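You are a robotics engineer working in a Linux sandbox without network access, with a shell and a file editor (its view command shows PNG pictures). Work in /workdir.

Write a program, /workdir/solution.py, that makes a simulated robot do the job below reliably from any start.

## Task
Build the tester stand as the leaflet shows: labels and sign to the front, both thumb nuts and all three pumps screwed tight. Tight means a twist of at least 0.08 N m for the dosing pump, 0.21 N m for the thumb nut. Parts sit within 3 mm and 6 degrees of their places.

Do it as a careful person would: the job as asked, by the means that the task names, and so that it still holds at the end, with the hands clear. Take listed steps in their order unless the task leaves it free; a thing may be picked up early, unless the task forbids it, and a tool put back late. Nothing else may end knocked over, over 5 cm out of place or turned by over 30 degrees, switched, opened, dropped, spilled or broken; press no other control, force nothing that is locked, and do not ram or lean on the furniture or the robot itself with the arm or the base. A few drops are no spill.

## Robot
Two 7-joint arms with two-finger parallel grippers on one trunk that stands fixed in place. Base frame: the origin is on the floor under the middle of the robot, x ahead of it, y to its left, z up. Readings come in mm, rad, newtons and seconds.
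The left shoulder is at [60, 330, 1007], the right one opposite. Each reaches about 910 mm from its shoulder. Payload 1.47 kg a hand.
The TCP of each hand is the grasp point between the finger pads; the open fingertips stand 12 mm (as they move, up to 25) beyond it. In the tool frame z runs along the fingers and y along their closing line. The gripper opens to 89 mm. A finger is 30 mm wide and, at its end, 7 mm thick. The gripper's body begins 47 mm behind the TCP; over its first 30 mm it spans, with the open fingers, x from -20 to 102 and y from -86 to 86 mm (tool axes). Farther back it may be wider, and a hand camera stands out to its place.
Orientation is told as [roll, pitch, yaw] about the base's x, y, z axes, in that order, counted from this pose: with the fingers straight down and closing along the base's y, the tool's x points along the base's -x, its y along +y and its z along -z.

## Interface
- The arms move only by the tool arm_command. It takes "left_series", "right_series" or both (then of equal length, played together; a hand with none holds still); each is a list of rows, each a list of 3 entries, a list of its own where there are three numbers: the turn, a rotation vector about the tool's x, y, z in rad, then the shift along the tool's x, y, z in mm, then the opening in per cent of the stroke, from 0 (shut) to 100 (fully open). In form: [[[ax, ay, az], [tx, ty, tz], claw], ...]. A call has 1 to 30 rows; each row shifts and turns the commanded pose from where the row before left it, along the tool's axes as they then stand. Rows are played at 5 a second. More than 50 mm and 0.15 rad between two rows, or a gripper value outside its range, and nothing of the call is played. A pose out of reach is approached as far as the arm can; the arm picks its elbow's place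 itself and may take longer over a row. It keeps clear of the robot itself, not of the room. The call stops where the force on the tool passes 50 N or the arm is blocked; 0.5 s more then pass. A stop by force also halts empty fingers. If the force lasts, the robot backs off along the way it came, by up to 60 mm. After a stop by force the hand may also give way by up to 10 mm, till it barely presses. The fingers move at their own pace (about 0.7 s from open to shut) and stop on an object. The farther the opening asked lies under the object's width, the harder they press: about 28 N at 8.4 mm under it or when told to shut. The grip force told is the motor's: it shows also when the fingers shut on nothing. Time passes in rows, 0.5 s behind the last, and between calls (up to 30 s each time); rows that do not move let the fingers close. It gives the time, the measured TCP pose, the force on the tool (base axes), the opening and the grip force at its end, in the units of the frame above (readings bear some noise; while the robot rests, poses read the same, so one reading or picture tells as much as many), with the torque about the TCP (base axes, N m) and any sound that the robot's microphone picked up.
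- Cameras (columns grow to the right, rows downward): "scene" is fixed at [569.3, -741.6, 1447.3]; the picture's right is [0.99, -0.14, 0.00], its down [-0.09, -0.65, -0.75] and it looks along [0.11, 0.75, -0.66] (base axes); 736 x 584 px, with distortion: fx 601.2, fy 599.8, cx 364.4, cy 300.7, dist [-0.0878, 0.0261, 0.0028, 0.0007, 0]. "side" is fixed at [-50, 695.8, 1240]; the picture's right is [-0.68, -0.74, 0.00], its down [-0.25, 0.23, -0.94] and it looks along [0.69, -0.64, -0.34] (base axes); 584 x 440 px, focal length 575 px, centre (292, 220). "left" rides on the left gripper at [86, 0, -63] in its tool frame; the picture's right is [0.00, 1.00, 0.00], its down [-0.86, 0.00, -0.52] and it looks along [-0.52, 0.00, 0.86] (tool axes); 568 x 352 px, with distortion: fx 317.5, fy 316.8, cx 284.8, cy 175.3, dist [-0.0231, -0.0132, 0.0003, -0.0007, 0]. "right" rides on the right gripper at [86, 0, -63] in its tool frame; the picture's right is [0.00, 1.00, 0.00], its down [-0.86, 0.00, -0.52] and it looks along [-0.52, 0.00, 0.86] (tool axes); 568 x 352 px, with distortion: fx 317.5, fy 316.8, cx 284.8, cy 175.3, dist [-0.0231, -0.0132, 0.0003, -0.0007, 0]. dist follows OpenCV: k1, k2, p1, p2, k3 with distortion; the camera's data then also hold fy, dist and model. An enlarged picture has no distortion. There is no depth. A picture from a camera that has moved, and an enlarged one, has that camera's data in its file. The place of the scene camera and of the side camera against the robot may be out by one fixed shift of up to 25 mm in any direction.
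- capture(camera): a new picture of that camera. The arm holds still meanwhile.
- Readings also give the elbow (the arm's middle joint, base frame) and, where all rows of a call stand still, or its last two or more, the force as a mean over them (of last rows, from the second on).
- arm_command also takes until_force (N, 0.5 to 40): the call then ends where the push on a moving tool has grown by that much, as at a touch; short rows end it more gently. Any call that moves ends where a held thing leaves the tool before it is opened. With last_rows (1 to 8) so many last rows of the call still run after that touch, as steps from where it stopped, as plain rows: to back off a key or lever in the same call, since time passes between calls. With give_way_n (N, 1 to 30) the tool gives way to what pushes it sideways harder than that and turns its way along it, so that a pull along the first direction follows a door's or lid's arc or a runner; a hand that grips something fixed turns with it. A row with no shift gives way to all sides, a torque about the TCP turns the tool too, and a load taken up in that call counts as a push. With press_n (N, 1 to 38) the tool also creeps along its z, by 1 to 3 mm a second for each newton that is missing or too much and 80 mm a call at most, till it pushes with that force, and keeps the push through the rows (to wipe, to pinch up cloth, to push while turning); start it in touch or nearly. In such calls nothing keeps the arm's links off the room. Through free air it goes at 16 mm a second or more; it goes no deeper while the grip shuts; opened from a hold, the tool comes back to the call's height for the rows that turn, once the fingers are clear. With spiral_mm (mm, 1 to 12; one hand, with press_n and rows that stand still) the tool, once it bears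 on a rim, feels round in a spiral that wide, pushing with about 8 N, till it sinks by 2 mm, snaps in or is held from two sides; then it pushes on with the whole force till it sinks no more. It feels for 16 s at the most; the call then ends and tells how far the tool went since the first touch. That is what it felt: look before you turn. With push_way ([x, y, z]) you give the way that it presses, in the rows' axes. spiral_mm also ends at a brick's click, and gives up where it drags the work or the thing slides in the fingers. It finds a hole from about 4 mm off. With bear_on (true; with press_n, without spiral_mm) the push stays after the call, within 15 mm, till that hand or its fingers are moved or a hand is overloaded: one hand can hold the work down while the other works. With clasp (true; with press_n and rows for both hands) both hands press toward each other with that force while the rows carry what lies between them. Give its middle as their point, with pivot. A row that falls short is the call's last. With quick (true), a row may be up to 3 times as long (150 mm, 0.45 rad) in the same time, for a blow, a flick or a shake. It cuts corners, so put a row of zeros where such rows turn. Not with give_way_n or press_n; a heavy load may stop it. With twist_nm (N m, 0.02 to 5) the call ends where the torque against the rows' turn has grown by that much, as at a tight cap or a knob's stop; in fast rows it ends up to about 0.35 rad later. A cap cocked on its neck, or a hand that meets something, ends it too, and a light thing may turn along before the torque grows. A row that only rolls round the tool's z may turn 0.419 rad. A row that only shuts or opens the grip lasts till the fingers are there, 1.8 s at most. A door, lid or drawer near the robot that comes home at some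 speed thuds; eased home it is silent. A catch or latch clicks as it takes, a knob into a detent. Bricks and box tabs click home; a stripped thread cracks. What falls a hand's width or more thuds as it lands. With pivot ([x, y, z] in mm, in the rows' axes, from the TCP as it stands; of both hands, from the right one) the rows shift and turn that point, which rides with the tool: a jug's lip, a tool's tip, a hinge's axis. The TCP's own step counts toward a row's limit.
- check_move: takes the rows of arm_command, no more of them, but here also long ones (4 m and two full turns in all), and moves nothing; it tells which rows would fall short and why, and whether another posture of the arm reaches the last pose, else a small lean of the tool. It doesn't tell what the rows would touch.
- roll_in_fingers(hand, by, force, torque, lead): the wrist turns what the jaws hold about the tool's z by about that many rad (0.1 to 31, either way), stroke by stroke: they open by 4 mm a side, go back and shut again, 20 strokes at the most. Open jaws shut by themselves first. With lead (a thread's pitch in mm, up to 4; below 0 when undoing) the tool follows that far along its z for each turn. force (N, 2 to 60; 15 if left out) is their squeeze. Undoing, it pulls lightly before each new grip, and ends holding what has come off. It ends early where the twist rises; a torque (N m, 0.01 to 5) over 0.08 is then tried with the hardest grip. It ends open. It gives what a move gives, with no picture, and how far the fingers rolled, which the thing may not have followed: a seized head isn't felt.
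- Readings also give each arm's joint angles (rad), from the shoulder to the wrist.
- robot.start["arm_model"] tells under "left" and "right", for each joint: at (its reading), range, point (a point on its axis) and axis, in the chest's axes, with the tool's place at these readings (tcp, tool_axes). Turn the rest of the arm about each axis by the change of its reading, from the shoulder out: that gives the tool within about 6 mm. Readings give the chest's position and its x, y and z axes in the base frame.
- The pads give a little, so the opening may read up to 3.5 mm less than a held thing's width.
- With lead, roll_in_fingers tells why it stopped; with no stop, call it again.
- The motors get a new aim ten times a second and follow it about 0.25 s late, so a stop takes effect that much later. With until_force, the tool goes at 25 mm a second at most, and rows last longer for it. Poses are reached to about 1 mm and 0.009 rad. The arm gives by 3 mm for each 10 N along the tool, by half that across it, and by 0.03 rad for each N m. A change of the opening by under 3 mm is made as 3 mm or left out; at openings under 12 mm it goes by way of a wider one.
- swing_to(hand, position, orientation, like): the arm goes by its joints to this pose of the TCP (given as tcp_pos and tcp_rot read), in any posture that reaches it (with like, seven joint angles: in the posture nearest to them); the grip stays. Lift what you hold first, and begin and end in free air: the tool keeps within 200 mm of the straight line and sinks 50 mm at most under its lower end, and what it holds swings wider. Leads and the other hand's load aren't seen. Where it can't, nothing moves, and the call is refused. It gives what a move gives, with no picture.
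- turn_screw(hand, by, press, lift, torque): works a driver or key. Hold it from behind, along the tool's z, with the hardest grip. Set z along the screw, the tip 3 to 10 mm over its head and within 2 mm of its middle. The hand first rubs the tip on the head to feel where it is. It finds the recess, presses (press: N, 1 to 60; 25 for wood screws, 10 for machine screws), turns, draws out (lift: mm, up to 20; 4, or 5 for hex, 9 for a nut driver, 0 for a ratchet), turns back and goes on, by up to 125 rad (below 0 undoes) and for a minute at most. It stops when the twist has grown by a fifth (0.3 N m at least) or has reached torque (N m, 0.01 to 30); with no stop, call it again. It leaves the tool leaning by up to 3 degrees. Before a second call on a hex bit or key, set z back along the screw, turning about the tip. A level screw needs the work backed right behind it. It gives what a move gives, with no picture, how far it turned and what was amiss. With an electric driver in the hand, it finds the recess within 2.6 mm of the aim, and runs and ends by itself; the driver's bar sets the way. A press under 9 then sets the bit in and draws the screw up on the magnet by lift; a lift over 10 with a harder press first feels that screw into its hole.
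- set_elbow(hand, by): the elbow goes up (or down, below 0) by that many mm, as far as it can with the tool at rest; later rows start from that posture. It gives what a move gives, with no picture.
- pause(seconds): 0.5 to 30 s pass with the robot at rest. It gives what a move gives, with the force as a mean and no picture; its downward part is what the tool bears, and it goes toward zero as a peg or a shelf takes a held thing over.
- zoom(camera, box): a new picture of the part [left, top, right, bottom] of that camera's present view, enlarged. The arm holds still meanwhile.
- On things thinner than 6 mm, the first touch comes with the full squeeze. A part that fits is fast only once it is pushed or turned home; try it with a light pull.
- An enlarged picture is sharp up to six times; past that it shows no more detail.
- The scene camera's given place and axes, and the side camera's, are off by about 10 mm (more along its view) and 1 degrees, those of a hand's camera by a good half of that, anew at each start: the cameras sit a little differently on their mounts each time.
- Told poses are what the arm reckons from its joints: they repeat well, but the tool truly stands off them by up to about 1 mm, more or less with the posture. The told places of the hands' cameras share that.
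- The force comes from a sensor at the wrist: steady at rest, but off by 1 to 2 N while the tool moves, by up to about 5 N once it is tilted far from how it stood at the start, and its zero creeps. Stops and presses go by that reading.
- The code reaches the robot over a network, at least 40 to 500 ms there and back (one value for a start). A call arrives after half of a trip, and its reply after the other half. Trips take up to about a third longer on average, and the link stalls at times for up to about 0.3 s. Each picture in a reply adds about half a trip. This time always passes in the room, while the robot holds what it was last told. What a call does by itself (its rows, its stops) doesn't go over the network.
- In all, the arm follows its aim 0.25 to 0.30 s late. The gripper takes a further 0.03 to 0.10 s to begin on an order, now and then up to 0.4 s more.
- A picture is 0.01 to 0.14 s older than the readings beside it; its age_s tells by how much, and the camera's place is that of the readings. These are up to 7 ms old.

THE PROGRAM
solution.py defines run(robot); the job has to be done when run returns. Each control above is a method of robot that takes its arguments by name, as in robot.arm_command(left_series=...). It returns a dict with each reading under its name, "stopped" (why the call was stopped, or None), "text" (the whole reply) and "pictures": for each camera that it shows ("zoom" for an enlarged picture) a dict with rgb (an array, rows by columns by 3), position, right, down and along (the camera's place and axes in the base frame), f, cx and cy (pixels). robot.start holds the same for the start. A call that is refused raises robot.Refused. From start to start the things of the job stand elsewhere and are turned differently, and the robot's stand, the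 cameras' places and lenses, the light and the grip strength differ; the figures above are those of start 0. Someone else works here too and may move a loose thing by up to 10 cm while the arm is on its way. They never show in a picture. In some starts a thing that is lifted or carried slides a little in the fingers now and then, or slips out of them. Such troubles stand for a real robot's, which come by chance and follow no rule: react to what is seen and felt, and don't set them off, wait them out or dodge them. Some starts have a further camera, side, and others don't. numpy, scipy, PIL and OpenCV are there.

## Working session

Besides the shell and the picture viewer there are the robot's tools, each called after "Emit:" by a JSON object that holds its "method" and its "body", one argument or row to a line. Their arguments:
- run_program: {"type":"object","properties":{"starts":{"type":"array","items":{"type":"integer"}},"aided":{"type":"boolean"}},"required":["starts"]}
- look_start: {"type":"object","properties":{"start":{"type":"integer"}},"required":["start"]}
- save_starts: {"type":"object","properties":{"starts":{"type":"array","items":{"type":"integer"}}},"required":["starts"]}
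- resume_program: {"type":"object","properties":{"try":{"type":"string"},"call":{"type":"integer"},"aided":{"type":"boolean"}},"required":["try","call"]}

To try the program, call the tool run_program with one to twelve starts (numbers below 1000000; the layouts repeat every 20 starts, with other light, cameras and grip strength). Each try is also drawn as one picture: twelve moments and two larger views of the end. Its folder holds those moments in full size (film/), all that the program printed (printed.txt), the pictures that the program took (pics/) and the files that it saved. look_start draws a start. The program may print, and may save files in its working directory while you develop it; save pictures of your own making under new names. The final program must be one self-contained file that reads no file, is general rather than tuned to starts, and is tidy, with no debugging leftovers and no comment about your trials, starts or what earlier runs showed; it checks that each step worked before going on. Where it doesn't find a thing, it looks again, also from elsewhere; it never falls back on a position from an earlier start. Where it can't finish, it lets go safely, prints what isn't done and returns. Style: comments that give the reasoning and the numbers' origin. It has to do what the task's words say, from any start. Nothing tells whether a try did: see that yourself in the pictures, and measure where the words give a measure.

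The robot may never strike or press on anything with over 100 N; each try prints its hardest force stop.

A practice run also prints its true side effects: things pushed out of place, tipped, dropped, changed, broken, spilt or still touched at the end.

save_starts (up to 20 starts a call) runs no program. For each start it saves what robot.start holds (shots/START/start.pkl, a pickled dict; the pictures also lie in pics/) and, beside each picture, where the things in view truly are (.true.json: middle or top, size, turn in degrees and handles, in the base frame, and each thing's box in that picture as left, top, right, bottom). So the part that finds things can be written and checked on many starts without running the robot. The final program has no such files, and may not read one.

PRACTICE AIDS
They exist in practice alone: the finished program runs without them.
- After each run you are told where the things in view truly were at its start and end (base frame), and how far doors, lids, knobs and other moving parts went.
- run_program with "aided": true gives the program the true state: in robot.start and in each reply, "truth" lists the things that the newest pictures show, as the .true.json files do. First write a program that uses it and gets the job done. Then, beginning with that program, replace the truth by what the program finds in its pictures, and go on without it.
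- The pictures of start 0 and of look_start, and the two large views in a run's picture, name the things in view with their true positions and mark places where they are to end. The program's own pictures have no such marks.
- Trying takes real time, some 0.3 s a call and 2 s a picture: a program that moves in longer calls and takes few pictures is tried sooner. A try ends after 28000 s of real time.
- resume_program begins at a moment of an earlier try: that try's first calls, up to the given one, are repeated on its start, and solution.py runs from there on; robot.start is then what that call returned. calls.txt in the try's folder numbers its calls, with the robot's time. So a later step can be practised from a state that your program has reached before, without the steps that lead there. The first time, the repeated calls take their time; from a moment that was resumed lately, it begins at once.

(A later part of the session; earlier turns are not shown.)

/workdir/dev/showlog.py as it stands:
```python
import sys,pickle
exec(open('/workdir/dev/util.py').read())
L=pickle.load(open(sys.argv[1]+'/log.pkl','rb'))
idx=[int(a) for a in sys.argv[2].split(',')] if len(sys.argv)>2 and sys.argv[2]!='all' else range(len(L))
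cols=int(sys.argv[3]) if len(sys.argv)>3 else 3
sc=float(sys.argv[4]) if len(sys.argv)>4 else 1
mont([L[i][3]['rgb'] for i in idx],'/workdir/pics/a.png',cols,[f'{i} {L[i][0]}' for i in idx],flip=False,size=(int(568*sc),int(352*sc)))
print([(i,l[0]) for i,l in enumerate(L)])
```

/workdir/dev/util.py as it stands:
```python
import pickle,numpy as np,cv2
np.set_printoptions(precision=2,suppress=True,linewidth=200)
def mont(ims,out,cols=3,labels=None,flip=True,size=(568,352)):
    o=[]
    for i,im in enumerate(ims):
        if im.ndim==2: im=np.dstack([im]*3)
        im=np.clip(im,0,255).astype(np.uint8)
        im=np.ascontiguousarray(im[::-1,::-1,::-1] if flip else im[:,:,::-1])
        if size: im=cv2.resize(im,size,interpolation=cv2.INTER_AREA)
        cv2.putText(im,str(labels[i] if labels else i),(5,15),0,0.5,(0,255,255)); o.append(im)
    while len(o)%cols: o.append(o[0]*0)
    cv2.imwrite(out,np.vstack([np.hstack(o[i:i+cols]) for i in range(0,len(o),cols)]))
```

```bash
cd /workdir && cut -c1-1500 runs/015_start0/printed.txt; python dev/showlog.py runs/015_start0 all
```

```text
[{'name': 'tester bottle', 'centre': [711.0, 72.0, 806.0], 'size': [44.0, 44.0, 104.0], 'yaw': -90.0, 'tilt': 0, 'foot_top_z': [754.0, 858.0]}, {'name': 'tester bottle', 'centre': [710.0, 0.0, 806.0], 'size': [44.0, 44.0, 104.0], 'yaw': -90.0, 'tilt': 0, 'foot_top_z': [754.0, 858.0]}, {'name': 'tester bottle', 'centre': [710.0, -73.0, 806.0], 'size': [44.0, 44.0, 104.0], 'yaw': -90.0, 'tilt': 0, 'foot_top_z': [754.0, 858.0]}, {'name': 'locking plate', 'centre': [711.0, -1.0, 839.0], 'size': [280.0, 48.0, 5.0], 'yaw': -90.0, 'tilt': 0, 'foot_top_z': [837.0, 842.0]}, {'name': 'drip tray', 'centre': [659.0, -1.0, 763.0], 'size': [190.0, 36.0, 18.0], 'yaw': -90.0, 'tilt': 0, 'foot_top_z': [754.0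, 772.0]}, {'name': 'tester sign', 'centre': [770.0, 290.0, 841.0], 'size': [160.0, 4.0, 190.0], 'yaw': -90.0, 'tilt': 0, 'foot_top_z': [746.0, 936.0]}, {'name': 'dosing pump', 'centre': [748.0, -230.0, 812.0], 'size': [31.0, 45.0, 116.0], 'yaw': -90.0, 'tilt': 0, 'foot_top_z': [754.0, 870.0]}, {'name': 'dosing pump', 'centre': [748.0, -300.0, 812.0], 'size': [31.0, 45.0, 116.0], 'yaw': -90.0, 'tilt': 0, 'foot_top_z': [754.0, 870.0]}, {'name': 'dosing pump', 'centre': [748.0, -370.0, 812.0], 'size': [31.0, 45.0, 116.0], 'yaw': -90.0, 'tilt': 0, 'foot_top_z': [754.0, 870.0]}, {'name': 'thumb nut', 'centre': [710.0, -126.0, 850.0], 'size': [28.0, 28.0, 17.0], 'yaw': 37.0, 'tilt': 0, 'foot_top_z': [842.0, 859.0]}, {'name': 'thumb nut', 'centre': [574.0, -294.0, 748.0], 'size': [28.0, 28.0, 17
at pump 3    t=378.7 (750.5, -230.0, 861.9; yaw -179.8, tilt 18.0) F[ 0.3  0.  -0.4] M[ 0.    0.05 -0.01] w=45.9 g=0.0  {'truth': [{'name': 'tester bottle', 'centre': [711.0, 72.0, 806.0], 'size': [44.0, 44.0, 104.0], 'yaw': -90.0, 'tilt': 0, 'foot_top_z': [754.0, 858.0]}, {'name': 'tester bottle', 'centre': [710.0, 0.0, 806.0], 'size': [44.0, 44.0, 104.0], 'yaw': -90.0, 'tilt': 0, 'foot_top_z': [754.0, 858.0]}, {'name': 'tester bottle', 'centre': [710.0, -73.0, 806.0], 'size': [44.0, 44.0, 104.0], 'yaw': -90.0, 'tilt': 0, 'foot_top_z': [754.0, 858.0]}, {'name': 'locking plate', 'centre': [711.0, -1.0, 839.0], 'size': [280.0, 48.0, 5.0], 'yaw': -90.0, 'tilt': 0, 'foot_top_z': [837.0, 842.0]}, {'name': 'drip tray', 'centre': [659.0, -1.0, 763.0], 'size': [190.0, 36.0, 18.0], 'yaw': -90.0, 'tilt': 0, 'foot_top_z': [754.0, 772.0]}, {'name': 'tester sign', 'centre': [770.0, 290.0, 841.0], 'size': [160.0, 4.0, 190.0], 'yaw': -90.0, 'tilt': 0, 'foot_top_z': [746.0, 936.0]}, {'name': 'dosing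 pump', 'centre': [748.0, -230.0, 812.0], 'size': [31.0, 45.0, 116.0], 'yaw': -90.0, 'tilt': 0, 'foot_top_z': [754.0, 870.0]}, {'name': 'dosing pump', 'centre': [748.0, -300.0, 812.0], 'size': [31.0, 45.0, 116.0], 'yaw': -90.0, 'tilt': 0, 'foot_top_z': [754.0, 870.0]}, {'name': 'dosing pump', 'centre': [748.0, -370.0, 812.0], 'size': [31.0, 45.0, 116.0], 'yaw': -90.0, 'tilt': 0, 'foot_top_z': [754.0, 870.0]}, {'name': 'thumb nut', 'centre': [710.0, -126.0, 850.0], 'size': [28.0, 28.0, 17.0], 'yaw
gripped      t=379.9 (750.5, -230.0, 861.9; yaw -179.8, tilt 18.0) F[ 0.1 -0.1 -0.3] M[0.01 0.03 0.  ] w=30.8 g=27.7  {'truth': [{'name': 'tester bottle', 'centre': [711.0, 72.0, 806.0], 'size': [44.0, 44.0, 104.0], 'yaw': -90.0, 'tilt': 0, 'foot_top_z': [754.0, 858.0]}, {'name': 'tester bottle', 'centre': [710.0, 0.0, 806.0], 'size': [44.0, 44.0, 104.0], 'yaw': -90.0, 'tilt': 0, 'foot_top_z': [754.0, 858.0]}, {'name': 'tester bottle', 'centre': [710.0, -73.0, 806.0], 'size': [44.0, 44.0, 104.0], 'yaw': -90.0, 'tilt': 0, 'foot_top_z': [754.0, 858.0]}, {'name': 'locking plate', 'centre': [711.0, -1.0, 839.0], 'size': [280.0, 48.0, 5.0], 'yaw': -90.0, 'tilt': 0, 'foot_top_z': [837.0, 842.0]}, {'name': 'drip tray', 'centre': [659.0, -1.0, 763.0], 'size': [190.0, 36.0, 18.0], 'yaw': -90.0, 'tilt': 0, 'foot_top_z': [754.0, 772.0]}, {'name': 'tester sign', 'centre': [770.0, 290.0, 841.0], 'size': [160.0, 4.0, 190.0], 'yaw': -90.0, 'tilt': 0, 'foot_top_z': [746.0, 936.0]}, {'name': 'dosing pump', 'centre': [748.0, -231.0, 812.0], 'size': [31.0, 45.0, 116.0], 'yaw': -90.0, 'tilt': 0, 'foot_top_z': [754.0, 870.0]}, {'name': 'dosing pump', 'centre': [748.0, -300.0, 812.0], 'size': [31.0, 45.0, 116.0], 'yaw': -90.0, 'tilt': 0, 'foot_top_z': [754.0, 870.0]}, {'name': 'dosing pump', 'centre':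 [748.0, -370.0, 812.0], 'size': [31.0, 45.0, 116.0], 'yaw': -90.0, 'tilt': 0, 'foot_top_z': [754.0, 870.0]}, {'name': 'thumb nut', 'centre': [710.0, -126.0, 850.0], 'size': [28.0, 28.0, 17.0], 'yaw':
lifted       t=382.2 (750.8, -230.5, 952.0; yaw -179.8, tilt 18.0) F[-0.1  0.  -0.3] M[ 0.    0.01 -0.01] w=30.8 g=27.6  {'truth': [{'name': 'tester bottle', 'centre': [711.0, 72.0, 806.0], 'size': [44.0, 44.0, 104.0], 'yaw': -90.0, 'tilt': 0, 'foot_top_z': [754.0, 858.0]}, {'name': 'tester bottle', 'centre': [710.0, 0.0, 806.0], 'size': [44.0, 44.0, 104.0], 'yaw': -90.0, 'tilt': 0, 'foot_top_z': [754.0, 858.0]}, {'name': 'tester bottle', 'centre': [710.0, -73.0, 806.0], 'size': [44.0, 44.0, 104.0], 'yaw': -90.0, 'tilt': 0, 'foot_top_z': [754.0, 858.0]}, {'name': 'locking plate', 'centre': [711.0, -1.0, 839.0], 'size': [280.0, 48.0, 5.0], 'yaw': -90.0, 'tilt': 0, 'foot_top_z': [837.0, 842.0]}, {'name': 'drip tray', 'centre': [659.0, -1.0, 763.0], 'size': [190.0, 36.0, 18.0], 'yaw': -90.0, 'tilt': 0, 'foot_top_z': [754.0, 772.0]}, {'name': 'tester sign', 'centre': [770.0, 290.0, 841.0], 'size': [160.0, 4.0, 190.0], 'yaw': -90.0, 'tilt': 0, 'foot_top_z': [746.0, 936.0]}, {'name': 'dosing pump', 'centre': [748.0, -231.0, 902.0], 'size': [31.0, 45.0, 116.0], 'yaw': -90.0, 'tilt': 0, 'foot_top_z': [844.0, 960.0]}, {'name': 'dosing pump', 'centre': [748.0, -300.0, 812.0], 'size': [31.0, 45.0, 116.0], 'yaw': -90.0, 'tilt': 0, 'foot_top_z': [754.0, 870.0]}, {'name': 'dosing pump', 'centre': [748.0, -370.0, 812.0], 'size': [31.0, 45.0, 116.0], 'yaw': -90.0, 'tilt': 0, 'foot_top_z': [754.0, 870.0]}, {'name': 'thumb nut', 'centre': [710.0, -126.0, 850.0], 'size': [28.0, 28.0, 17.0], 'ya
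hover 3      t=391.8 (706.6, 69.9, 970.3; yaw -152.1, tilt 17.5) F[ 0.1 -0.2 -0.5] M[0.01 0.02 0.01] w=30.8 g=27.8  {'truth': [{'name': 'tester bottle', 'centre': [711.0, 72.0, 806.0], 'size': [44.0, 44.0, 104.0], 'yaw': -90.0, 'tilt': 0, 'foot_top_z': [754.0, 858.0]}, {'name': 'tester bottle', 'centre': [710.0, 0.0, 806.0], 'size': [44.0, 44.0, 104.0], 'yaw': -90.0, 'tilt': 0, 'foot_top_z': [754.0, 858.0]}, {'name': 'tester bottle', 'centre': [710.0, -73.0, 806.0], 'size': [44.0, 44.0, 104.0], 'yaw': -90.0, 'tilt': 0, 'foot_top_z': [754.0, 858.0]}, {'name': 'locking plate', 'centre': [711.0, -1.0, 839.0], 'size': [280.0, 48.0, 5.0], 'yaw': -90.0, 'tilt': 0, 'foot_top_z': [837.0, 842.0]}, {'name': 'drip tray', 'centre': [659.0, -1.0, 763.0], 'size': [190.0, 36.0, 18.0], 'yaw': -90.0, 'tilt': 0, 'foot_top_z': [754.0, 772.0]}, {'name': 'tester sign', 'centre': [770.0, 290.0, 841.0], 'size': [160.0, 4.0, 190.0], 'yaw': -90.0, 'tilt': 0, 'foot_top_z': [746.0, 936.0]}, {'name': 'dosing pump', 'centre': [704.0, 68.0, 920.0], 'size': [31.0, 45.0, 116.0], 'yaw': -62.0, 'tilt': 0, 'foot_top_z': [862.0, 979.0]}, {'name': 'dosing pump', 'centre': [748.0, -300.0, 812.0], 'size': [31.0, 45.0, 116.0], 'yaw': -90.0, 'tilt': 0, 'foot_top_z': [754.0, 870.0]}, {'name': 'dosing pump', 'centre': [748.0, -370.0, 812.0], 'size': [31.0, 45.0, 116.0], 'yaw': -90.0, 'tilt': 0, 'foot_top_z': [754.0, 870.0]}, {'name': 'thumb nut', 'centre': [710.0, -126.0, 850.0], 'size': [28.0, 28.0, 17.0], 'yaw': 37.
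down         t=396.5 (706.9, 70.1, 882.8; yaw -152.1, tilt 17.6) F[-0.1 -0.1  0.3] M[0.02 0.06 0.  ] w=30.8 g=28.3 stopped in row 19 (right hand): the force on the tool changed by as much as was asked; the commanded pose now  {'truth': [{'name': 'tester bottle', 'centre': [711.0, 71.0, 806.0], 'size': [44.0, 44.0, 104.0], 'yaw': -90.0, 'tilt': 0, 'foot_top_z': [754.0, 858.0]}, {'name': 'tester bottle', 'centre': [710.0, 0.0, 806.0], 'size': [44.0, 44.0, 104.0], 'yaw': -90.0, 'tilt': 0, 'foot_top_z': [754.0, 858.0]}, {'name': 'tester bottle', 'centre': [710.0, -73.0, 806.0], 'size': [44.0, 44.0, 104.0], 'yaw': -90.0, 'tilt': 0, 'foot_top_z': [754.0, 858.0]}, {'name': 'locking plate', 'centre': [711.0, -1.0, 839.0], 'size': [280.0, 48.0, 5.0], 'yaw': -90.0, 'tilt': 0, 'foot_top_z': [837.0, 842.0]}, {'name': 'drip tray', 'centre': [659.0, -1.0, 763.0], 'size': [190.0, 36.0, 18.0], 'yaw': -90.0, 'tilt': 0, 'foot_top_z': [754.0, 772.0]}, {'name': 'tester sign', 'centre': [770.0, 290.0, 841.0], 'size': [160.0, 4.0, 190.0], 'yaw': -90.0, 'tilt': 0, 'foot_top_z': [746.0, 936.0]}, {'name': 'dosing pump', 'centre': [705.0, 68.0, 833.0], 'size': [31.0, 45.0, 116.0], 'yaw': -62.0, 'tilt': 0, 'foot_top_z': [775.0, 891.0]}, {'name': 'dosing pump', 'centre': [748.0, -300.0, 812.0], 'size': [31.0, 45.0, 116.0], 'yaw': -90.0, 'tilt': 0, 'foot_top_z': [754.0, 870.0]}, {'name': 'dosing pump', 'centre': [748.0, -370.0, 812.0], 'size': [31.0, 45.0, 116.0], 'yaw': -90.0, 'tilt': 0, 'foot_top_z': [
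rest         t=397.6 (706.9, 70.2, 882.8; yaw -152.1, tilt 17.6) F[ 0.1 -0.1 -0.1] M[0.01 0.05 0.  ] w=30.8 g=28.3  {'truth': [{'name': 'tester bottle', 'centre': [711.0, 71.0, 806.0], 'size': [44.0, 44.0, 104.0], 'yaw': -90.0, 'tilt': 0, 'foot_top_z': [754.0, 858.0]}, {'name': 'tester bottle', 'centre': [710.0, 0.0, 806.0], 'size': [44.0, 44.0, 104.0], 'yaw': -90.0, 'tilt': 0, 'foot_top_z': [754.0, 858.0]}, {'name': 'tester bottle', 'centre': [710.0, -73.0, 806.0], 'size': [44.0, 44.0, 104.0], 'yaw': -90.0, 'tilt': 0, 'foot_top_z': [754.0, 858.0]}, {'name': 'locking plate', 'centre': [711.0, -1.0, 839.0], 'size': [280.0, 48.0, 5.0], 'yaw': -90.0, 'tilt': 0, 'foot_top_z': [837.0, 842.0]}, {'name': 'drip tray', 'centre': [659.0, -1.0, 763.0], 'size': [190.0, 36.0, 18.0], 'yaw': -90.0, 'tilt': 0, 'foot_top_z': [754.0, 772.0]}, {'name': 'tester sign', 'centre': [770.0, 290.0, 841.0], 'size': [160.0, 4.0, 190.0], 'yaw': -90.0, 'tilt': 0, 'foot_top_z': [746.0, 936.0]}, {'name': 'dosing pump', 'centre': [705.0, 68.0, 833.0], 'size': [31.0, 45.0, 116.0], 'yaw': -62.0, 'tilt': 0, 'foot_top_z': [775.0, 891.0]}, {'name': 'dosing pump', 'centre': [748.0, -300.0, 812.0], 'size': [31.0, 45.0, 116.0], 'yaw': -90.0, 'tilt': 0, 'foot_top_z': [754.0, 870.0]}, {'name': 'dosing pump', 'centre': [748.0, -370.0, 812.0], 'size': [31.0, 45.0, 116.0], 'yaw': -90.0, 'tilt': 0, 'foot_top_z': [754.0, 870.0]}, {'name': 'thumb nut', 'centre': [710.0, -126.0, 850.0], 'size': [28.0, 28.0, 17.0], 'yaw': 37.
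open         t=399.2 (706.9, 70.2, 882.8; yaw -152.1, tilt 17.6) F[ 0.3  0.  -0.2] M[0.   0.07 0.  ] w=45.9 g=0.1  {'truth': [{'name': 'tester bottle', 'centre': [711.0, 71.0, 806.0], 'size': [44.0, 44.0, 104.0], 'yaw': -90.0, 'tilt': 0, 'foot_top_z': [754.0, 858.0]}, {'name': 'tester bottle', 'centre': [710.0, 0.0, 806.0], 'size': [44.0, 44.0, 104.0], 'yaw': -90.0, 'tilt': 0, 'foot_top_z': [754.0, 858.0]}, {'name': 'tester bottle', 'centre': [710.0, -73.0, 806.0], 'size': [44.0, 44.0, 104.0], 'yaw': -90.0, 'tilt': 0, 'foot_top_z': [754.0, 858.0]}, {'name': 'locking plate', 'centre': [711.0, -1.0, 839.0], 'size': [280.0, 48.0, 5.0], 'yaw': -90.0, 'tilt': 0, 'foot_top_z': [837.0, 842.0]}, {'name': 'drip tray', 'centre': [659.0, -1.0, 763.0], 'size': [190.0, 36.0, 18.0], 'yaw': -90.0, 'tilt': 0, 'foot_top_z': [754.0, 772.0]}, {'name': 'tester sign', 'centre': [770.0, 290.0, 841.0], 'size': [160.0, 4.0, 190.0], 'yaw': -90.0, 'tilt': 0, 'foot_top_z': [746.0, 936.0]}, {'name': 'dosing pump', 'centre': [705.0, 68.0, 833.0], 'size': [31.0, 45.0, 116.0], 'yaw': -62.0, 'tilt': 0, 'foot_top_z': [775.0, 891.0]}, {'name': 'dosing pump', 'centre': [748.0, -300.0, 812.0], 'size': [31.0, 45.0, 116.0], 'yaw': -90.0, 'tilt': 0, 'foot_top_z': [754.0, 870.0]}, {'name': 'dosing pump', 'centre': [748.0, -370.0, 812.0], 'size': [31.0, 45.0, 116.0], 'yaw': -90.0, 'tilt': 0, 'foot_top_z': [754.0, 870.0]}, {'name': 'thumb nut', 'centre': [710.0, -126.0, 850.0], 'size': [28.0, 28.0, 17.0], 'yaw': 37.0
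away         t=400.9 (636.9, 69.6, 982.9; yaw -152.1, tilt 17.7) F[0.1 0.1 0.1] M[-0.02  0.05  0.  ] w=45.9 g=0.0  {'truth': [{'name': 'tester bottle', 'centre': [711.0, 71.0, 806.0], 'size': [44.0, 44.0, 104.0], 'yaw': -90.0, 'tilt': 0, 'foot_top_z': [754.0, 858.0]}, {'name': 'tester bottle', 'centre': [710.0, 0.0, 806.0], 'size': [44.0, 44.0, 104.0], 'yaw': -90.0, 'tilt': 0, 'foot_top_z': [754.0, 858.0]}, {'name': 'tester bottle', 'centre': [710.0, -73.0, 806.0], 'size': [44.0, 44.0, 104.0], 'yaw': -90.0, 'tilt': 0, 'foot_top_z': [754.0, 858.0]}, {'name': 'locking plate', 'centre': [711.0, -1.0, 839.0], 'size': [280.0, 48.0, 5.0], 'yaw': -90.0, 'tilt': 0, 'foot_top_z': [837.0, 842.0]}, {'name': 'drip tray', 'centre': [659.0, -1.0, 763.0], 'size': [190.0, 36.0, 18.0], 'yaw': -90.0, 'tilt': 0, 'foot_top_z': [754.0, 772.0]}, {'name': 'tester sign', 'centre': [770.0, 290.0, 841.0], 'size': [160.0, 4.0, 190.0], 'yaw': -90.0, 'tilt': 0, 'foot_top_z': [746.0, 936.0]}, {'name': 'dosing pump', 'centre': [705.0, 68.0, 833.0], 'size': [31.0, 45.0, 116.0], 'yaw': -62.0, 'tilt': 0, 'foot_top_z': [775.0, 891.0]}, {'name': 'dosing pump', 'centre': [748.0, -300.0, 812.0], 'size': [31.0, 45.0, 116.0], 'yaw': -90.0, 'tilt': 0, 'foot_top_z': [754.0, 870.0]}, {'name': 'dosing pump', 'centre': [748.0, -370.0, 812.0], 'size': [31.0, 45.0, 116.0], 'yaw': -90.0, 'tilt': 0, 'foot_top_z': [754.0, 870.0]}, {'name': 'thumb nut', 'centre': [710.0, -126.0, 850.0], 'size': [28.0, 28.0, 17.0], 'yaw': 37.0
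at pump 3    t=410.1 (752.7, -299.9, 860.7; yaw -179.7, tilt 11.9) F[0.  0.  0.3] M[0.   0.03 0.01] w=45.9 g=0.1  {'truth': [{'name': 'tester bottle', 'centre': [711.0, 71.0, 806.0], 'size': [44.0, 44.0, 104.0], 'yaw': -90.0, 'tilt': 0, 'foot_top_z': [754.0, 858.0]}, {'name': 'tester bottle', 'centre': [710.0, 0.0, 806.0], 'size': [44.0, 44.0, 104.0], 'yaw': -90.0, 'tilt': 0, 'foot_top_z': [754.0, 858.0]}, {'name': 'tester bottle', 'centre': [710.0, -73.0, 806.0], 'size': [44.0, 44.0, 104.0], 'yaw': -90.0, 'tilt': 0, 'foot_top_z': [754.0, 858.0]}, {'name': 'locking plate', 'centre': [711.0, -1.0, 839.0], 'size': [280.0, 48.0, 5.0], 'yaw': -90.0, 'tilt': 0, 'foot_top_z': [837.0, 842.0]}, {'name': 'drip tray', 'centre': [659.0, -1.0, 763.0], 'size': [190.0, 36.0, 18.0], 'yaw': -90.0, 'tilt': 0, 'foot_top_z': [754.0, 772.0]}, {'name': 'tester sign', 'centre': [770.0, 290.0, 841.0], 'size': [160.0, 4.0, 190.0], 'yaw': -90.0, 'tilt': 0, 'foot_top_z': [746.0, 936.0]}, {'name': 'dosing pump', 'centre': [705.0, 68.0, 833.0], 'size': [31.0, 45.0, 116.0], 'yaw': -62.0, 'tilt': 0, 'foot_top_z': [775.0, 891.0]}, {'name': 'dosing pump', 'centre': [748.0, -300.0, 812.0], 'size': [31.0, 45.0, 116.0], 'yaw': -90.0, 'tilt': 0, 'foot_top_z': [754.0, 870.0]}, {'name': 'dosing pump', 'centre': [748.0, -370.0, 812.0], 'size': [31.0, 45.0, 116.0], 'yaw': -90.0, 'tilt': 0, 'foot_top_z': [754.0, 870.0]}, {'name': 'thumb nut', 'centre': [710.0, -126.0, 850.0], 'size': [28.0, 28.0, 17.0], 'yaw': 37.0,
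< truncated lines 11-17 >
... 806.0], 'size': [44.0, 44.0, 104.0], 'yaw': -90.0, 'tilt': 0, 'foot_top_z': [754.0, 858.0]}, {'name': 'tester bottle', 'centre': [710.0, -73.0, 806.0], 'size': [44.0, 44.0, 104.0], 'yaw': -90.0, 'tilt': 0, 'foot_top_z': [754.0, 858.0]}, {'name': 'locking plate', 'centre': [711.0, -1.0, 839.0], 'size': [280.0, 48.0, 5.0], 'yaw': -90.0, 'tilt': 0, 'foot_top_z': [837.0, 842.0]}, {'name': 'drip tray', 'centre': [659.0, -1.0, 763.0], 'size': [190.0, 36.0, 18.0], 'yaw': -90.0, 'tilt': 0, 'foot_top_z': [754.0, 772.0]}, {'name': 'tester sign', 'centre': [770.0, 290.0, 841.0], 'size': [160.0, 4.0, 190.0], 'yaw': -90.0, 'tilt': 0, 'foot_top_z': [746.0, 936.0]}, {'name': 'dosing pump', 'centre': [705.0, 68.0, 833.0], 'size': [31.0, 45.0, 116.0], 'yaw': -62.0, 'tilt': 0, 'foot_top_z': [775.0, 891.0]}, {'name': 'dosing pump', 'centre': [703.0, -2.0, 837.0], 'size': [31.0, 45.0, 116.0], 'yaw': -61.0, 'tilt': 7, 'foot_top_z': [777.0, 898.0]}, {'name': 'dosing pump', 'centre': [748.0, -370.0, 812.0], 'size': [31.0, 45.0, 116.0], 'yaw': -90.0, 'tilt': 0, 'foot_top_z': [754.0, 870.0]}, {'name': 'thumb nut', 'centre': [710.0, -126.0, 850.0], 'size': [28.0, 28.0, 17.0], 'yaw': 37.0, 
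at pump 3    t=440.8 (753.3, -369.4, 860.2; yaw 179.9, tilt 8.2) F[ 0.3  0.1 -0.1] M[-0.02  0.05  0.02] w=45.9 g=0.0  {'truth': [{'name': 'tester bottle', 'centre': [711.0, 71.0, 806.0], 'size': [44.0, 44.0, 104.0], 'yaw': -90.0, 'tilt': 0, 'foot_top_z': [754.0, 858.0]}, {'name': 'tester bottle', 'centre': [710.0, 0.0, 806.0], 'size': [44.0, 44.0, 104.0], 'yaw': -90.0, 'tilt': 0, 'foot_top_z': [754.0, 858.0]}, {'name': 'tester bottle', 'centre': [710.0, -73.0, 806.0], 'size': [44.0, 44.0, 104.0], 'yaw': -90.0, 'tilt': 0, 'foot_top_z': [754.0, 858.0]}, {'name': 'locking plate', 'centre': [711.0, -1.0, 839.0], 'size': [280.0, 48.0, 5.0], 'yaw': -90.0, 'tilt': 0, 'foot_top_z': [837.0, 842.0]}, {'name': 'drip tray', 'centre': [659.0, -1.0, 763.0], 'size': [190.0, 36.0, 18.0], 'yaw': -90.0, 'tilt': 0, 'foot_top_z': [754.0, 772.0]}, {'name': 'tester sign', 'centre': [770.0, 290.0, 841.0], 'size': [160.0, 4.0, 190.0], 'yaw': -90.0, 'tilt': 0, 'foot_top_z': [746.0, 936.0]}, {'name': 'dosing pump', 'centre': [705.0, 68.0, 833.0], 'size': [31.0, 45.0, 116.0], 'yaw': -62.0, 'tilt': 0, 'foot_top_z': [775.0, 891.0]}, {'name': 'dosing pump', 'centre': [703.0, -2.0, 837.0], 'size': [31.0, 45.0, 116.0], 'yaw': -61.0, 'tilt': 7, 'foot_top_z': [777.0, 898.0]}, {'name': 'dosing pump', 'centre': [748.0, -370.0, 812.0], 'size': [31.0, 45.0, 116.0], 'yaw': -90.0, 'tilt': 0, 'foot_top_z': [754.0, 870.0]}, {'name': 'thumb nut', 'centre': [710.0, -126.0, 850.0], 'size': [28.0, 28.0, 17.0], 'yaw': 37.
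gripped      t=442.0 (753.2, -369.4, 859.9; yaw 179.9, tilt 8.2) F[ 0.2  0.1 -0.1] M[-0.02  0.05  0.02] w=30.8 g=27.8  {'truth': [{'name': 'tester bottle', 'centre': [711.0, 71.0, 806.0], 'size': [44.0, 44.0, 104.0], 'yaw': -90.0, 'tilt': 0, 'foot_top_z': [754.0, 858.0]}, {'name': 'tester bottle', 'centre': [710.0, 0.0, 806.0], 'size': [44.0, 44.0, 104.0], 'yaw': -90.0, 'tilt': 0, 'foot_top_z': [754.0, 858.0]}, {'name': 'tester bottle', 'centre': [710.0, -73.0, 806.0], 'size': [44.0, 44.0, 104.0], 'yaw': -90.0, 'tilt': 0, 'foot_top_z': [754.0, 858.0]}, {'name': 'locking plate', 'centre': [711.0, -1.0, 839.0], 'size': [280.0, 48.0, 5.0], 'yaw': -90.0, 'tilt': 0, 'foot_top_z': [837.0, 842.0]}, {'name': 'drip tray', 'centre': [659.0, -1.0, 763.0], 'size': [190.0, 36.0, 18.0], 'yaw': -90.0, 'tilt': 0, 'foot_top_z': [754.0, 772.0]}, {'name': 'tester sign', 'centre': [770.0, 290.0, 841.0], 'size': [160.0, 4.0, 190.0], 'yaw': -90.0, 'tilt': 0, 'foot_top_z': [746.0, 936.0]}, {'name': 'dosing pump', 'centre': [705.0, 68.0, 833.0], 'size': [31.0, 45.0, 116.0], 'yaw': -62.0, 'tilt': 0, 'foot_top_z': [775.0, 891.0]}, {'name': 'dosing pump', 'centre': [703.0, -2.0, 837.0], 'size': [31.0, 45.0, 116.0], 'yaw': -61.0, 'tilt': 7, 'foot_top_z': [777.0, 898.0]}, {'name': 'dosing pump', 'centre': [748.0, -370.0, 812.0], 'size': [31.0, 45.0, 116.0], 'yaw': -90.0, 'tilt': 0, 'foot_top_z': [754.0, 870.0]}, {'name': 'thumb nut', 'centre': [710.0, -126.0, 850.0], 'size': [28.0, 28.0, 17.0], 'yaw': 37
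lifted       t=444.3 (752.9, -369.8, 949.9; yaw 179.9, tilt 8.2) F[-0.1  0.2 -0.1] M[-0.03  0.01  0.  ] w=30.8 g=27.6  {'truth': [{'name': 'tester bottle', 'centre': [711.0, 71.0, 806.0], 'size': [44.0, 44.0, 104.0], 'yaw': -90.0, 'tilt': 0, 'foot_top_z': [754.0, 858.0]}, {'name': 'tester bottle', 'centre': [710.0, 0.0, 806.0], 'size': [44.0, 44.0, 104.0], 'yaw': -90.0, 'tilt': 0, 'foot_top_z': [754.0, 858.0]}, {'name': 'tester bottle', 'centre': [710.0, -73.0, 806.0], 'size': [44.0, 44.0, 104.0], 'yaw': -90.0, 'tilt': 0, 'foot_top_z': [754.0, 858.0]}, {'name': 'locking plate', 'centre': [711.0, -1.0, 839.0], 'size': [280.0, 48.0, 5.0], 'yaw': -90.0, 'tilt': 0, 'foot_top_z': [837.0, 842.0]}, {'name': 'drip tray', 'centre': [659.0, -1.0, 763.0], 'size': [190.0, 36.0, 18.0], 'yaw': -90.0, 'tilt': 0, 'foot_top_z': [754.0, 772.0]}, {'name': 'tester sign', 'centre': [770.0, 290.0, 841.0], 'size': [160.0, 4.0, 190.0], 'yaw': -90.0, 'tilt': 0, 'foot_top_z': [746.0, 936.0]}, {'name': 'dosing pump', 'centre': [705.0, 68.0, 833.0], 'size': [31.0, 45.0, 116.0], 'yaw': -62.0, 'tilt': 0, 'foot_top_z': [775.0, 891.0]}, {'name': 'dosing pump', 'centre': [703.0, -2.0, 837.0], 'size': [31.0, 45.0, 116.0], 'yaw': -61.0, 'tilt': 7, 'foot_top_z': [777.0, 898.0]}, {'name': 'dosing pump', 'centre': [748.0, -371.0, 902.0], 'size': [31.0, 45.0, 116.0], 'yaw': -90.0, 'tilt': 0, 'foot_top_z': [844.0, 960.0]}, {'name': 'thumb nut', 'centre': [710.0, -126.0, 850.0], 'size': [28.0, 28.0, 17.0], 'yaw': 37
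hover 3      t=452.5 (708.0, -72.8, 968.1; yaw -151.7, tilt 8.1) F[ 0.2  0.2 -0.2] M[-0.05  0.04  0.01] w=30.8 g=27.9  {'truth': [{'name': 'tester bottle', 'centre': [711.0, 71.0, 806.0], 'size': [44.0, 44.0, 104.0], 'yaw': -90.0, 'tilt': 0, 'foot_top_z': [754.0, 858.0]}, {'name': 'tester bottle', 'centre': [710.0, 0.0, 806.0], 'size': [44.0, 44.0, 104.0], 'yaw': -90.0, 'tilt': 0, 'foot_top_z': [754.0, 858.0]}, {'name': 'tester bottle', 'centre': [710.0, -73.0, 806.0], 'size': [44.0, 44.0, 104.0], 'yaw': -90.0, 'tilt': 0, 'foot_top_z': [754.0, 858.0]}, {'name': 'locking plate', 'centre': [711.0, -1.0, 839.0], 'size': [280.0, 48.0, 5.0], 'yaw': -90.0, 'tilt': 0, 'foot_top_z': [837.0, 842.0]}, {'name': 'drip tray', 'centre': [659.0, -1.0, 763.0], 'size': [190.0, 36.0, 18.0], 'yaw': -90.0, 'tilt': 0, 'foot_top_z': [754.0, 772.0]}, {'name': 'tester sign', 'centre': [770.0, 290.0, 841.0], 'size': [160.0, 4.0, 190.0], 'yaw': -90.0, 'tilt': 0, 'foot_top_z': [746.0, 936.0]}, {'name': 'dosing pump', 'centre': [705.0, 68.0, 833.0], 'size': [31.0, 45.0, 116.0], 'yaw': -62.0, 'tilt': 0, 'foot_top_z': [775.0, 891.0]}, {'name': 'dosing pump', 'centre': [703.0, -2.0, 837.0], 'size': [31.0, 45.0, 116.0], 'yaw': -61.0, 'tilt': 7, 'foot_top_z': [777.0, 898.0]}, {'name': 'dosing pump', 'centre': [704.0, -76.0, 920.0], 'size': [31.0, 45.0, 116.0], 'yaw': -62.0, 'tilt': 0, 'foot_top_z': [862.0, 978.0]}, {'name': 'thumb nut', 'centre': [710.0, -126.0, 850.0], 'size': [28.0, 28.0, 17.0], 'yaw': 37.
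down         t=457.1 (709.1, -72.7, 880.9; yaw -151.7, tilt 8.2) F[0.3 0.3 0.1] M[ 0.01 -0.03  0.  ] w=30.8 g=27.7 stopped in row 19 (right hand): the force on the tool changed by as much as was asked; the commanded pose now  {'truth': [{'name': 'tester bottle', 'centre': [711.0, 71.0, 806.0], 'size': [44.0, 44.0, 104.0], 'yaw': -90.0, 'tilt': 0, 'foot_top_z': [754.0, 858.0]}, {'name': 'tester bottle', 'centre': [710.0, 0.0, 806.0], 'size': [44.0, 44.0, 104.0], 'yaw': -90.0, 'tilt': 0, 'foot_top_z': [754.0, 858.0]}, {'name': 'tester bottle', 'centre': [711.0, -73.0, 806.0], 'size': [44.0, 44.0, 104.0], 'yaw': -90.0, 'tilt': 0, 'foot_top_z': [754.0, 858.0]}, {'name': 'locking plate', 'centre': [711.0, -1.0, 839.0], 'size': [280.0, 48.0, 5.0], 'yaw': -90.0, 'tilt': 0, 'foot_top_z': [837.0, 842.0]}, {'name': 'drip tray', 'centre': [659.0, -1.0, 763.0], 'size': [190.0, 36.0, 18.0], 'yaw': -90.0, 'tilt': 0, 'foot_top_z': [754.0, 772.0]}, {'name': 'tester sign', 'centre': [770.0, 290.0, 841.0], 'size': [160.0, 4.0, 190.0], 'yaw': -90.0, 'tilt': 0, 'foot_top_z': [746.0, 936.0]}, {'name': 'dosing pump', 'centre': [705.0, 68.0, 833.0], 'size': [31.0, 45.0, 116.0], 'yaw': -62.0, 'tilt': 0, 'foot_top_z': [775.0, 891.0]}, {'name': 'dosing pump', 'centre': [703.0, -2.0, 837.0], 'size': [31.0, 45.0, 116.0], 'yaw': -61.0, 'tilt': 7, 'foot_top_z': [777.0, 898.0]}, {'name': 'dosing pump', 'centre': [705.0, -76.0, 833.0], 'size': [31.0, 45.0, 116.0], 'yaw': -62.0, 'tilt': 0, 'foot_top_z': [775
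rest         t=458.2 (709.2, -72.7, 880.9; yaw -151.7, tilt 8.1) F[0.1 0.3 0.1] M[0.   0.   0.01] w=30.8 g=28.0  {'truth': [{'name': 'tester bottle', 'centre': [711.0, 71.0, 806.0], 'size': [44.0, 44.0, 104.0], 'yaw': -90.0, 'tilt': 0, 'foot_top_z': [754.0, 858.0]}, {'name': 'tester bottle', 'centre': [710.0, 0.0, 806.0], 'size': [44.0, 44.0, 104.0], 'yaw': -90.0, 'tilt': 0, 'foot_top_z': [754.0, 858.0]}, {'name': 'tester bottle', 'centre': [711.0, -73.0, 806.0], 'size': [44.0, 44.0, 104.0], 'yaw': -90.0, 'tilt': 0, 'foot_top_z': [754.0, 858.0]}, {'name': 'locking plate', 'centre': [711.0, -1.0, 839.0], 'size': [280.0, 48.0, 5.0], 'yaw': -90.0, 'tilt': 0, 'foot_top_z': [837.0, 842.0]}, {'name': 'drip tray', 'centre': [659.0, -1.0, 763.0], 'size': [190.0, 36.0, 18.0], 'yaw': -90.0, 'tilt': 0, 'foot_top_z': [754.0, 772.0]}, {'name': 'tester sign', 'centre': [770.0, 290.0, 841.0], 'size': [160.0, 4.0, 190.0], 'yaw': -90.0, 'tilt': 0, 'foot_top_z': [746.0, 936.0]}, {'name': 'dosing pump', 'centre': [705.0, 68.0, 833.0], 'size': [31.0, 45.0, 116.0], 'yaw': -62.0, 'tilt': 0, 'foot_top_z': [775.0, 891.0]}, {'name': 'dosing pump', 'centre': [703.0, -2.0, 837.0], 'size': [31.0, 45.0, 116.0], 'yaw': -61.0, 'tilt': 7, 'foot_top_z': [777.0, 898.0]}, {'name': 'dosing pump', 'centre': [705.0, -76.0, 833.0], 'size': [31.0, 45.0, 116.0], 'yaw': -62.0, 'tilt': 0, 'foot_top_z': [775.0, 891.0]}, {'name': 'thumb nut', 'centre': [710.0, -126.0, 850.0], 'size': [28.0, 28.0, 17.0], 'yaw': 37.0, 'ti
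open         t=459.5 (709.2, -72.7, 881.0; yaw -151.7, tilt 8.2) F[0.  0.2 0. ] M[-0.04  0.03  0.  ] w=45.9 g=0.1  {'truth': [{'name': 'tester bottle', 'centre': [711.0, 71.0, 806.0], 'size': [44.0, 44.0, 104.0], 'yaw': -90.0, 'tilt': 0, 'foot_top_z': [754.0, 858.0]}, {'name': 'tester bottle', 'centre': [710.0, 0.0, 806.0], 'size': [44.0, 44.0, 104.0], 'yaw': -90.0, 'tilt': 0, 'foot_top_z': [754.0, 858.0]}, {'name': 'tester bottle', 'centre': [711.0, -73.0, 806.0], 'size': [44.0, 44.0, 104.0], 'yaw': -90.0, 'tilt': 0, 'foot_top_z': [754.0, 858.0]}, {'name': 'locking plate', 'centre': [711.0, -1.0, 839.0], 'size': [280.0, 48.0, 5.0], 'yaw': -90.0, 'tilt': 0, 'foot_top_z': [837.0, 842.0]}, {'name': 'drip tray', 'centre': [659.0, -1.0, 763.0], 'size': [190.0, 36.0, 18.0], 'yaw': -90.0, 'tilt': 0, 'foot_top_z': [754.0, 772.0]}, {'name': 'tester sign', 'centre': [770.0, 290.0, 841.0], 'size': [160.0, 4.0, 190.0], 'yaw': -90.0, 'tilt': 0, 'foot_top_z': [746.0, 936.0]}, {'name': 'dosing pump', 'centre': [705.0, 68.0, 833.0], 'size': [31.0, 45.0, 116.0], 'yaw': -62.0, 'tilt': 0, 'foot_top_z': [775.0, 891.0]}, {'name': 'dosing pump', 'centre': [703.0, -2.0, 837.0], 'size': [31.0, 45.0, 116.0], 'yaw': -61.0, 'tilt': 7, 'foot_top_z': [777.0, 898.0]}, {'name': 'dosing pump', 'centre': [705.0, -76.0, 833.0], 'size': [31.0, 45.0, 116.0], 'yaw': -62.0, 'tilt': 0, 'foot_top_z': [775.0, 891.0]}, {'name': 'thumb nut', 'centre': [710.0, -126.0, 850.0], 'size': [28.0, 28.0, 17.0], 'yaw': 37.0, '
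away         t=461.3 (638.4, -73.1, 980.7; yaw -151.7, tilt 8.1) F[ 0.   0.2 -0.2] M[-0.04  0.03  0.02] w=45.9 g=0.1  {'truth': [{'name': 'tester bottle', 'centre': [711.0, 71.0, 806.0], 'size': [44.0, 44.0, 104.0], 'yaw': -90.0, 'tilt': 0, 'foot_top_z': [754.0, 858.0]}, {'name': 'tester bottle', 'centre': [710.0, 0.0, 806.0], 'size': [44.0, 44.0, 104.0], 'yaw': -90.0, 'tilt': 0, 'foot_top_z': [754.0, 858.0]}, {'name': 'tester bottle', 'centre': [711.0, -73.0, 806.0], 'size': [44.0, 44.0, 104.0], 'yaw': -90.0, 'tilt': 0, 'foot_top_z': [754.0, 858.0]}, {'name': 'locking plate', 'centre': [711.0, -1.0, 839.0], 'size': [280.0, 48.0, 5.0], 'yaw': -90.0, 'tilt': 0, 'foot_top_z': [837.0, 842.0]}, {'name': 'drip tray', 'centre': [659.0, -1.0, 763.0], 'size': [190.0, 36.0, 18.0], 'yaw': -90.0, 'tilt': 0, 'foot_top_z': [754.0, 772.0]}, {'name': 'tester sign', 'centre': [770.0, 290.0, 841.0], 'size': [160.0, 4.0, 190.0], 'yaw': -90.0, 'tilt': 0, 'foot_top_z': [746.0, 936.0]}, {'name': 'dosing pump', 'centre': [705.0, 68.0, 833.0], 'size': [31.0, 45.0, 116.0], 'yaw': -62.0, 'tilt': 0, 'foot_top_z': [775.0, 891.0]}, {'name': 'dosing pump', 'centre': [703.0, -2.0, 837.0], 'size': [31.0, 45.0, 116.0], 'yaw': -61.0, 'tilt': 7, 'foot_top_z': [777.0, 898.0]}, {'name': 'dosing pump', 'centre': [705.0, -76.0, 833.0], 'size': [31.0, 45.0, 116.0], 'yaw': -62.0, 'tilt': 0, 'foot_top_z': [775.0, 891.0]}, {'name': 'thumb nut', 'centre': [710.0, -126.0, 850.0], 'size': [28.0, 28.0, 17.0], 'yaw': 37.0
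[{'name': 'tester bottle', 'centre': [711.0, 71.0, 806.0], 'size': [44.0, 44.0, 104.0], 'yaw': -90.0, 'tilt': 0, 'foot_top_z': [754.0, 858.0]}, {'name': 'tester bottle', 'centre': [710.0, 0.0, 806.0], 'size': [44.0, 44.0, 104.0], 'yaw': -90.0, 'tilt': 0, 'foot_top_z': [754.0, 858.0]}, {'name': 'tester bottle', 'centre': [711.0, -73.0, 806.0], 'size': [44.0, 44.0, 104.0], 'yaw': -90.0, 'tilt': 0, 'foot_top_z': [754.0, 858.0]}, {'name': 'locking plate', 'centre': [711.0, -1.0, 839.0], 'size': [280.0, 48.0, 5.0], 'yaw': -90.0, 'tilt': 0, 'foot_top_z': [837.0, 842.0]}, {'name': 'drip tray', 'centre': [659.0, -1.0, 763.0], 'size': [190.0, 36.0, 18.0], 'yaw': -90.0, 'tilt': 0, 'foot_top_z': [754.0, 772.0]}, {'name': 'tester sign', 'centre': [770.0, 290.0, 841.0], 'size': [160.0, 4.0, 190.0], 'yaw': -90.0, 'tilt': 0, 'foot_top_z': [746.0, 936.0]}, {'name': 'dosing pump', 'centre': [705.0, 68.0, 833.0], 'size': [31.0, 45.0, 116.0], 'yaw': -62.0, 'tilt': 0, 'foot_top_z': [775.0, 891.0]}, {'name': 'dosing pump', 'centre': [703.0, -2.0, 837.0], 'size': [31.0, 45.0, 116.0], 'yaw': -61.0, 'tilt': 7, 'foot_top_z': [777.0, 898.0]}, {'name': 'dosing pump', 'centre': [705.0, -76.0, 833.0], 'size': [31.0, 45.0, 116.0], 'yaw': -62.0, 'tilt': 0, 'foot_top_z': [775.0, 891.0]}, {'name': 'thumb nut', 'centre': [710.0, -126.0, 850.0], 'size': [28.0, 28.0, 17.0], 'yaw': 37.0, 'tilt': 0, 'foot_top_z': [842.0, 859.0]}, {'name': 'thumb nut', 'centre': [574.0, -294.0, 748.0], 'size': [28.0, 28.0, 17.0], 
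[(0, 'pump'), (1, 'pumpheld'), (2, 'pumpheld'), (3, 'pumpheld'), (4, 'pumpheld'), (5, 'pumpin'), (6, 'pump'), (7, 'pumpheld'), (8, 'pumpheld'), (9, 'pumpheld'), (10, 'pumpheld'), (11, 'pumpin'), (12, 'pump'), (13, 'pumpheld'), (14, 'pumpheld'), (15, 'pumpheld'), (16, 'pumpheld'), (17, 'pumpin')]
```

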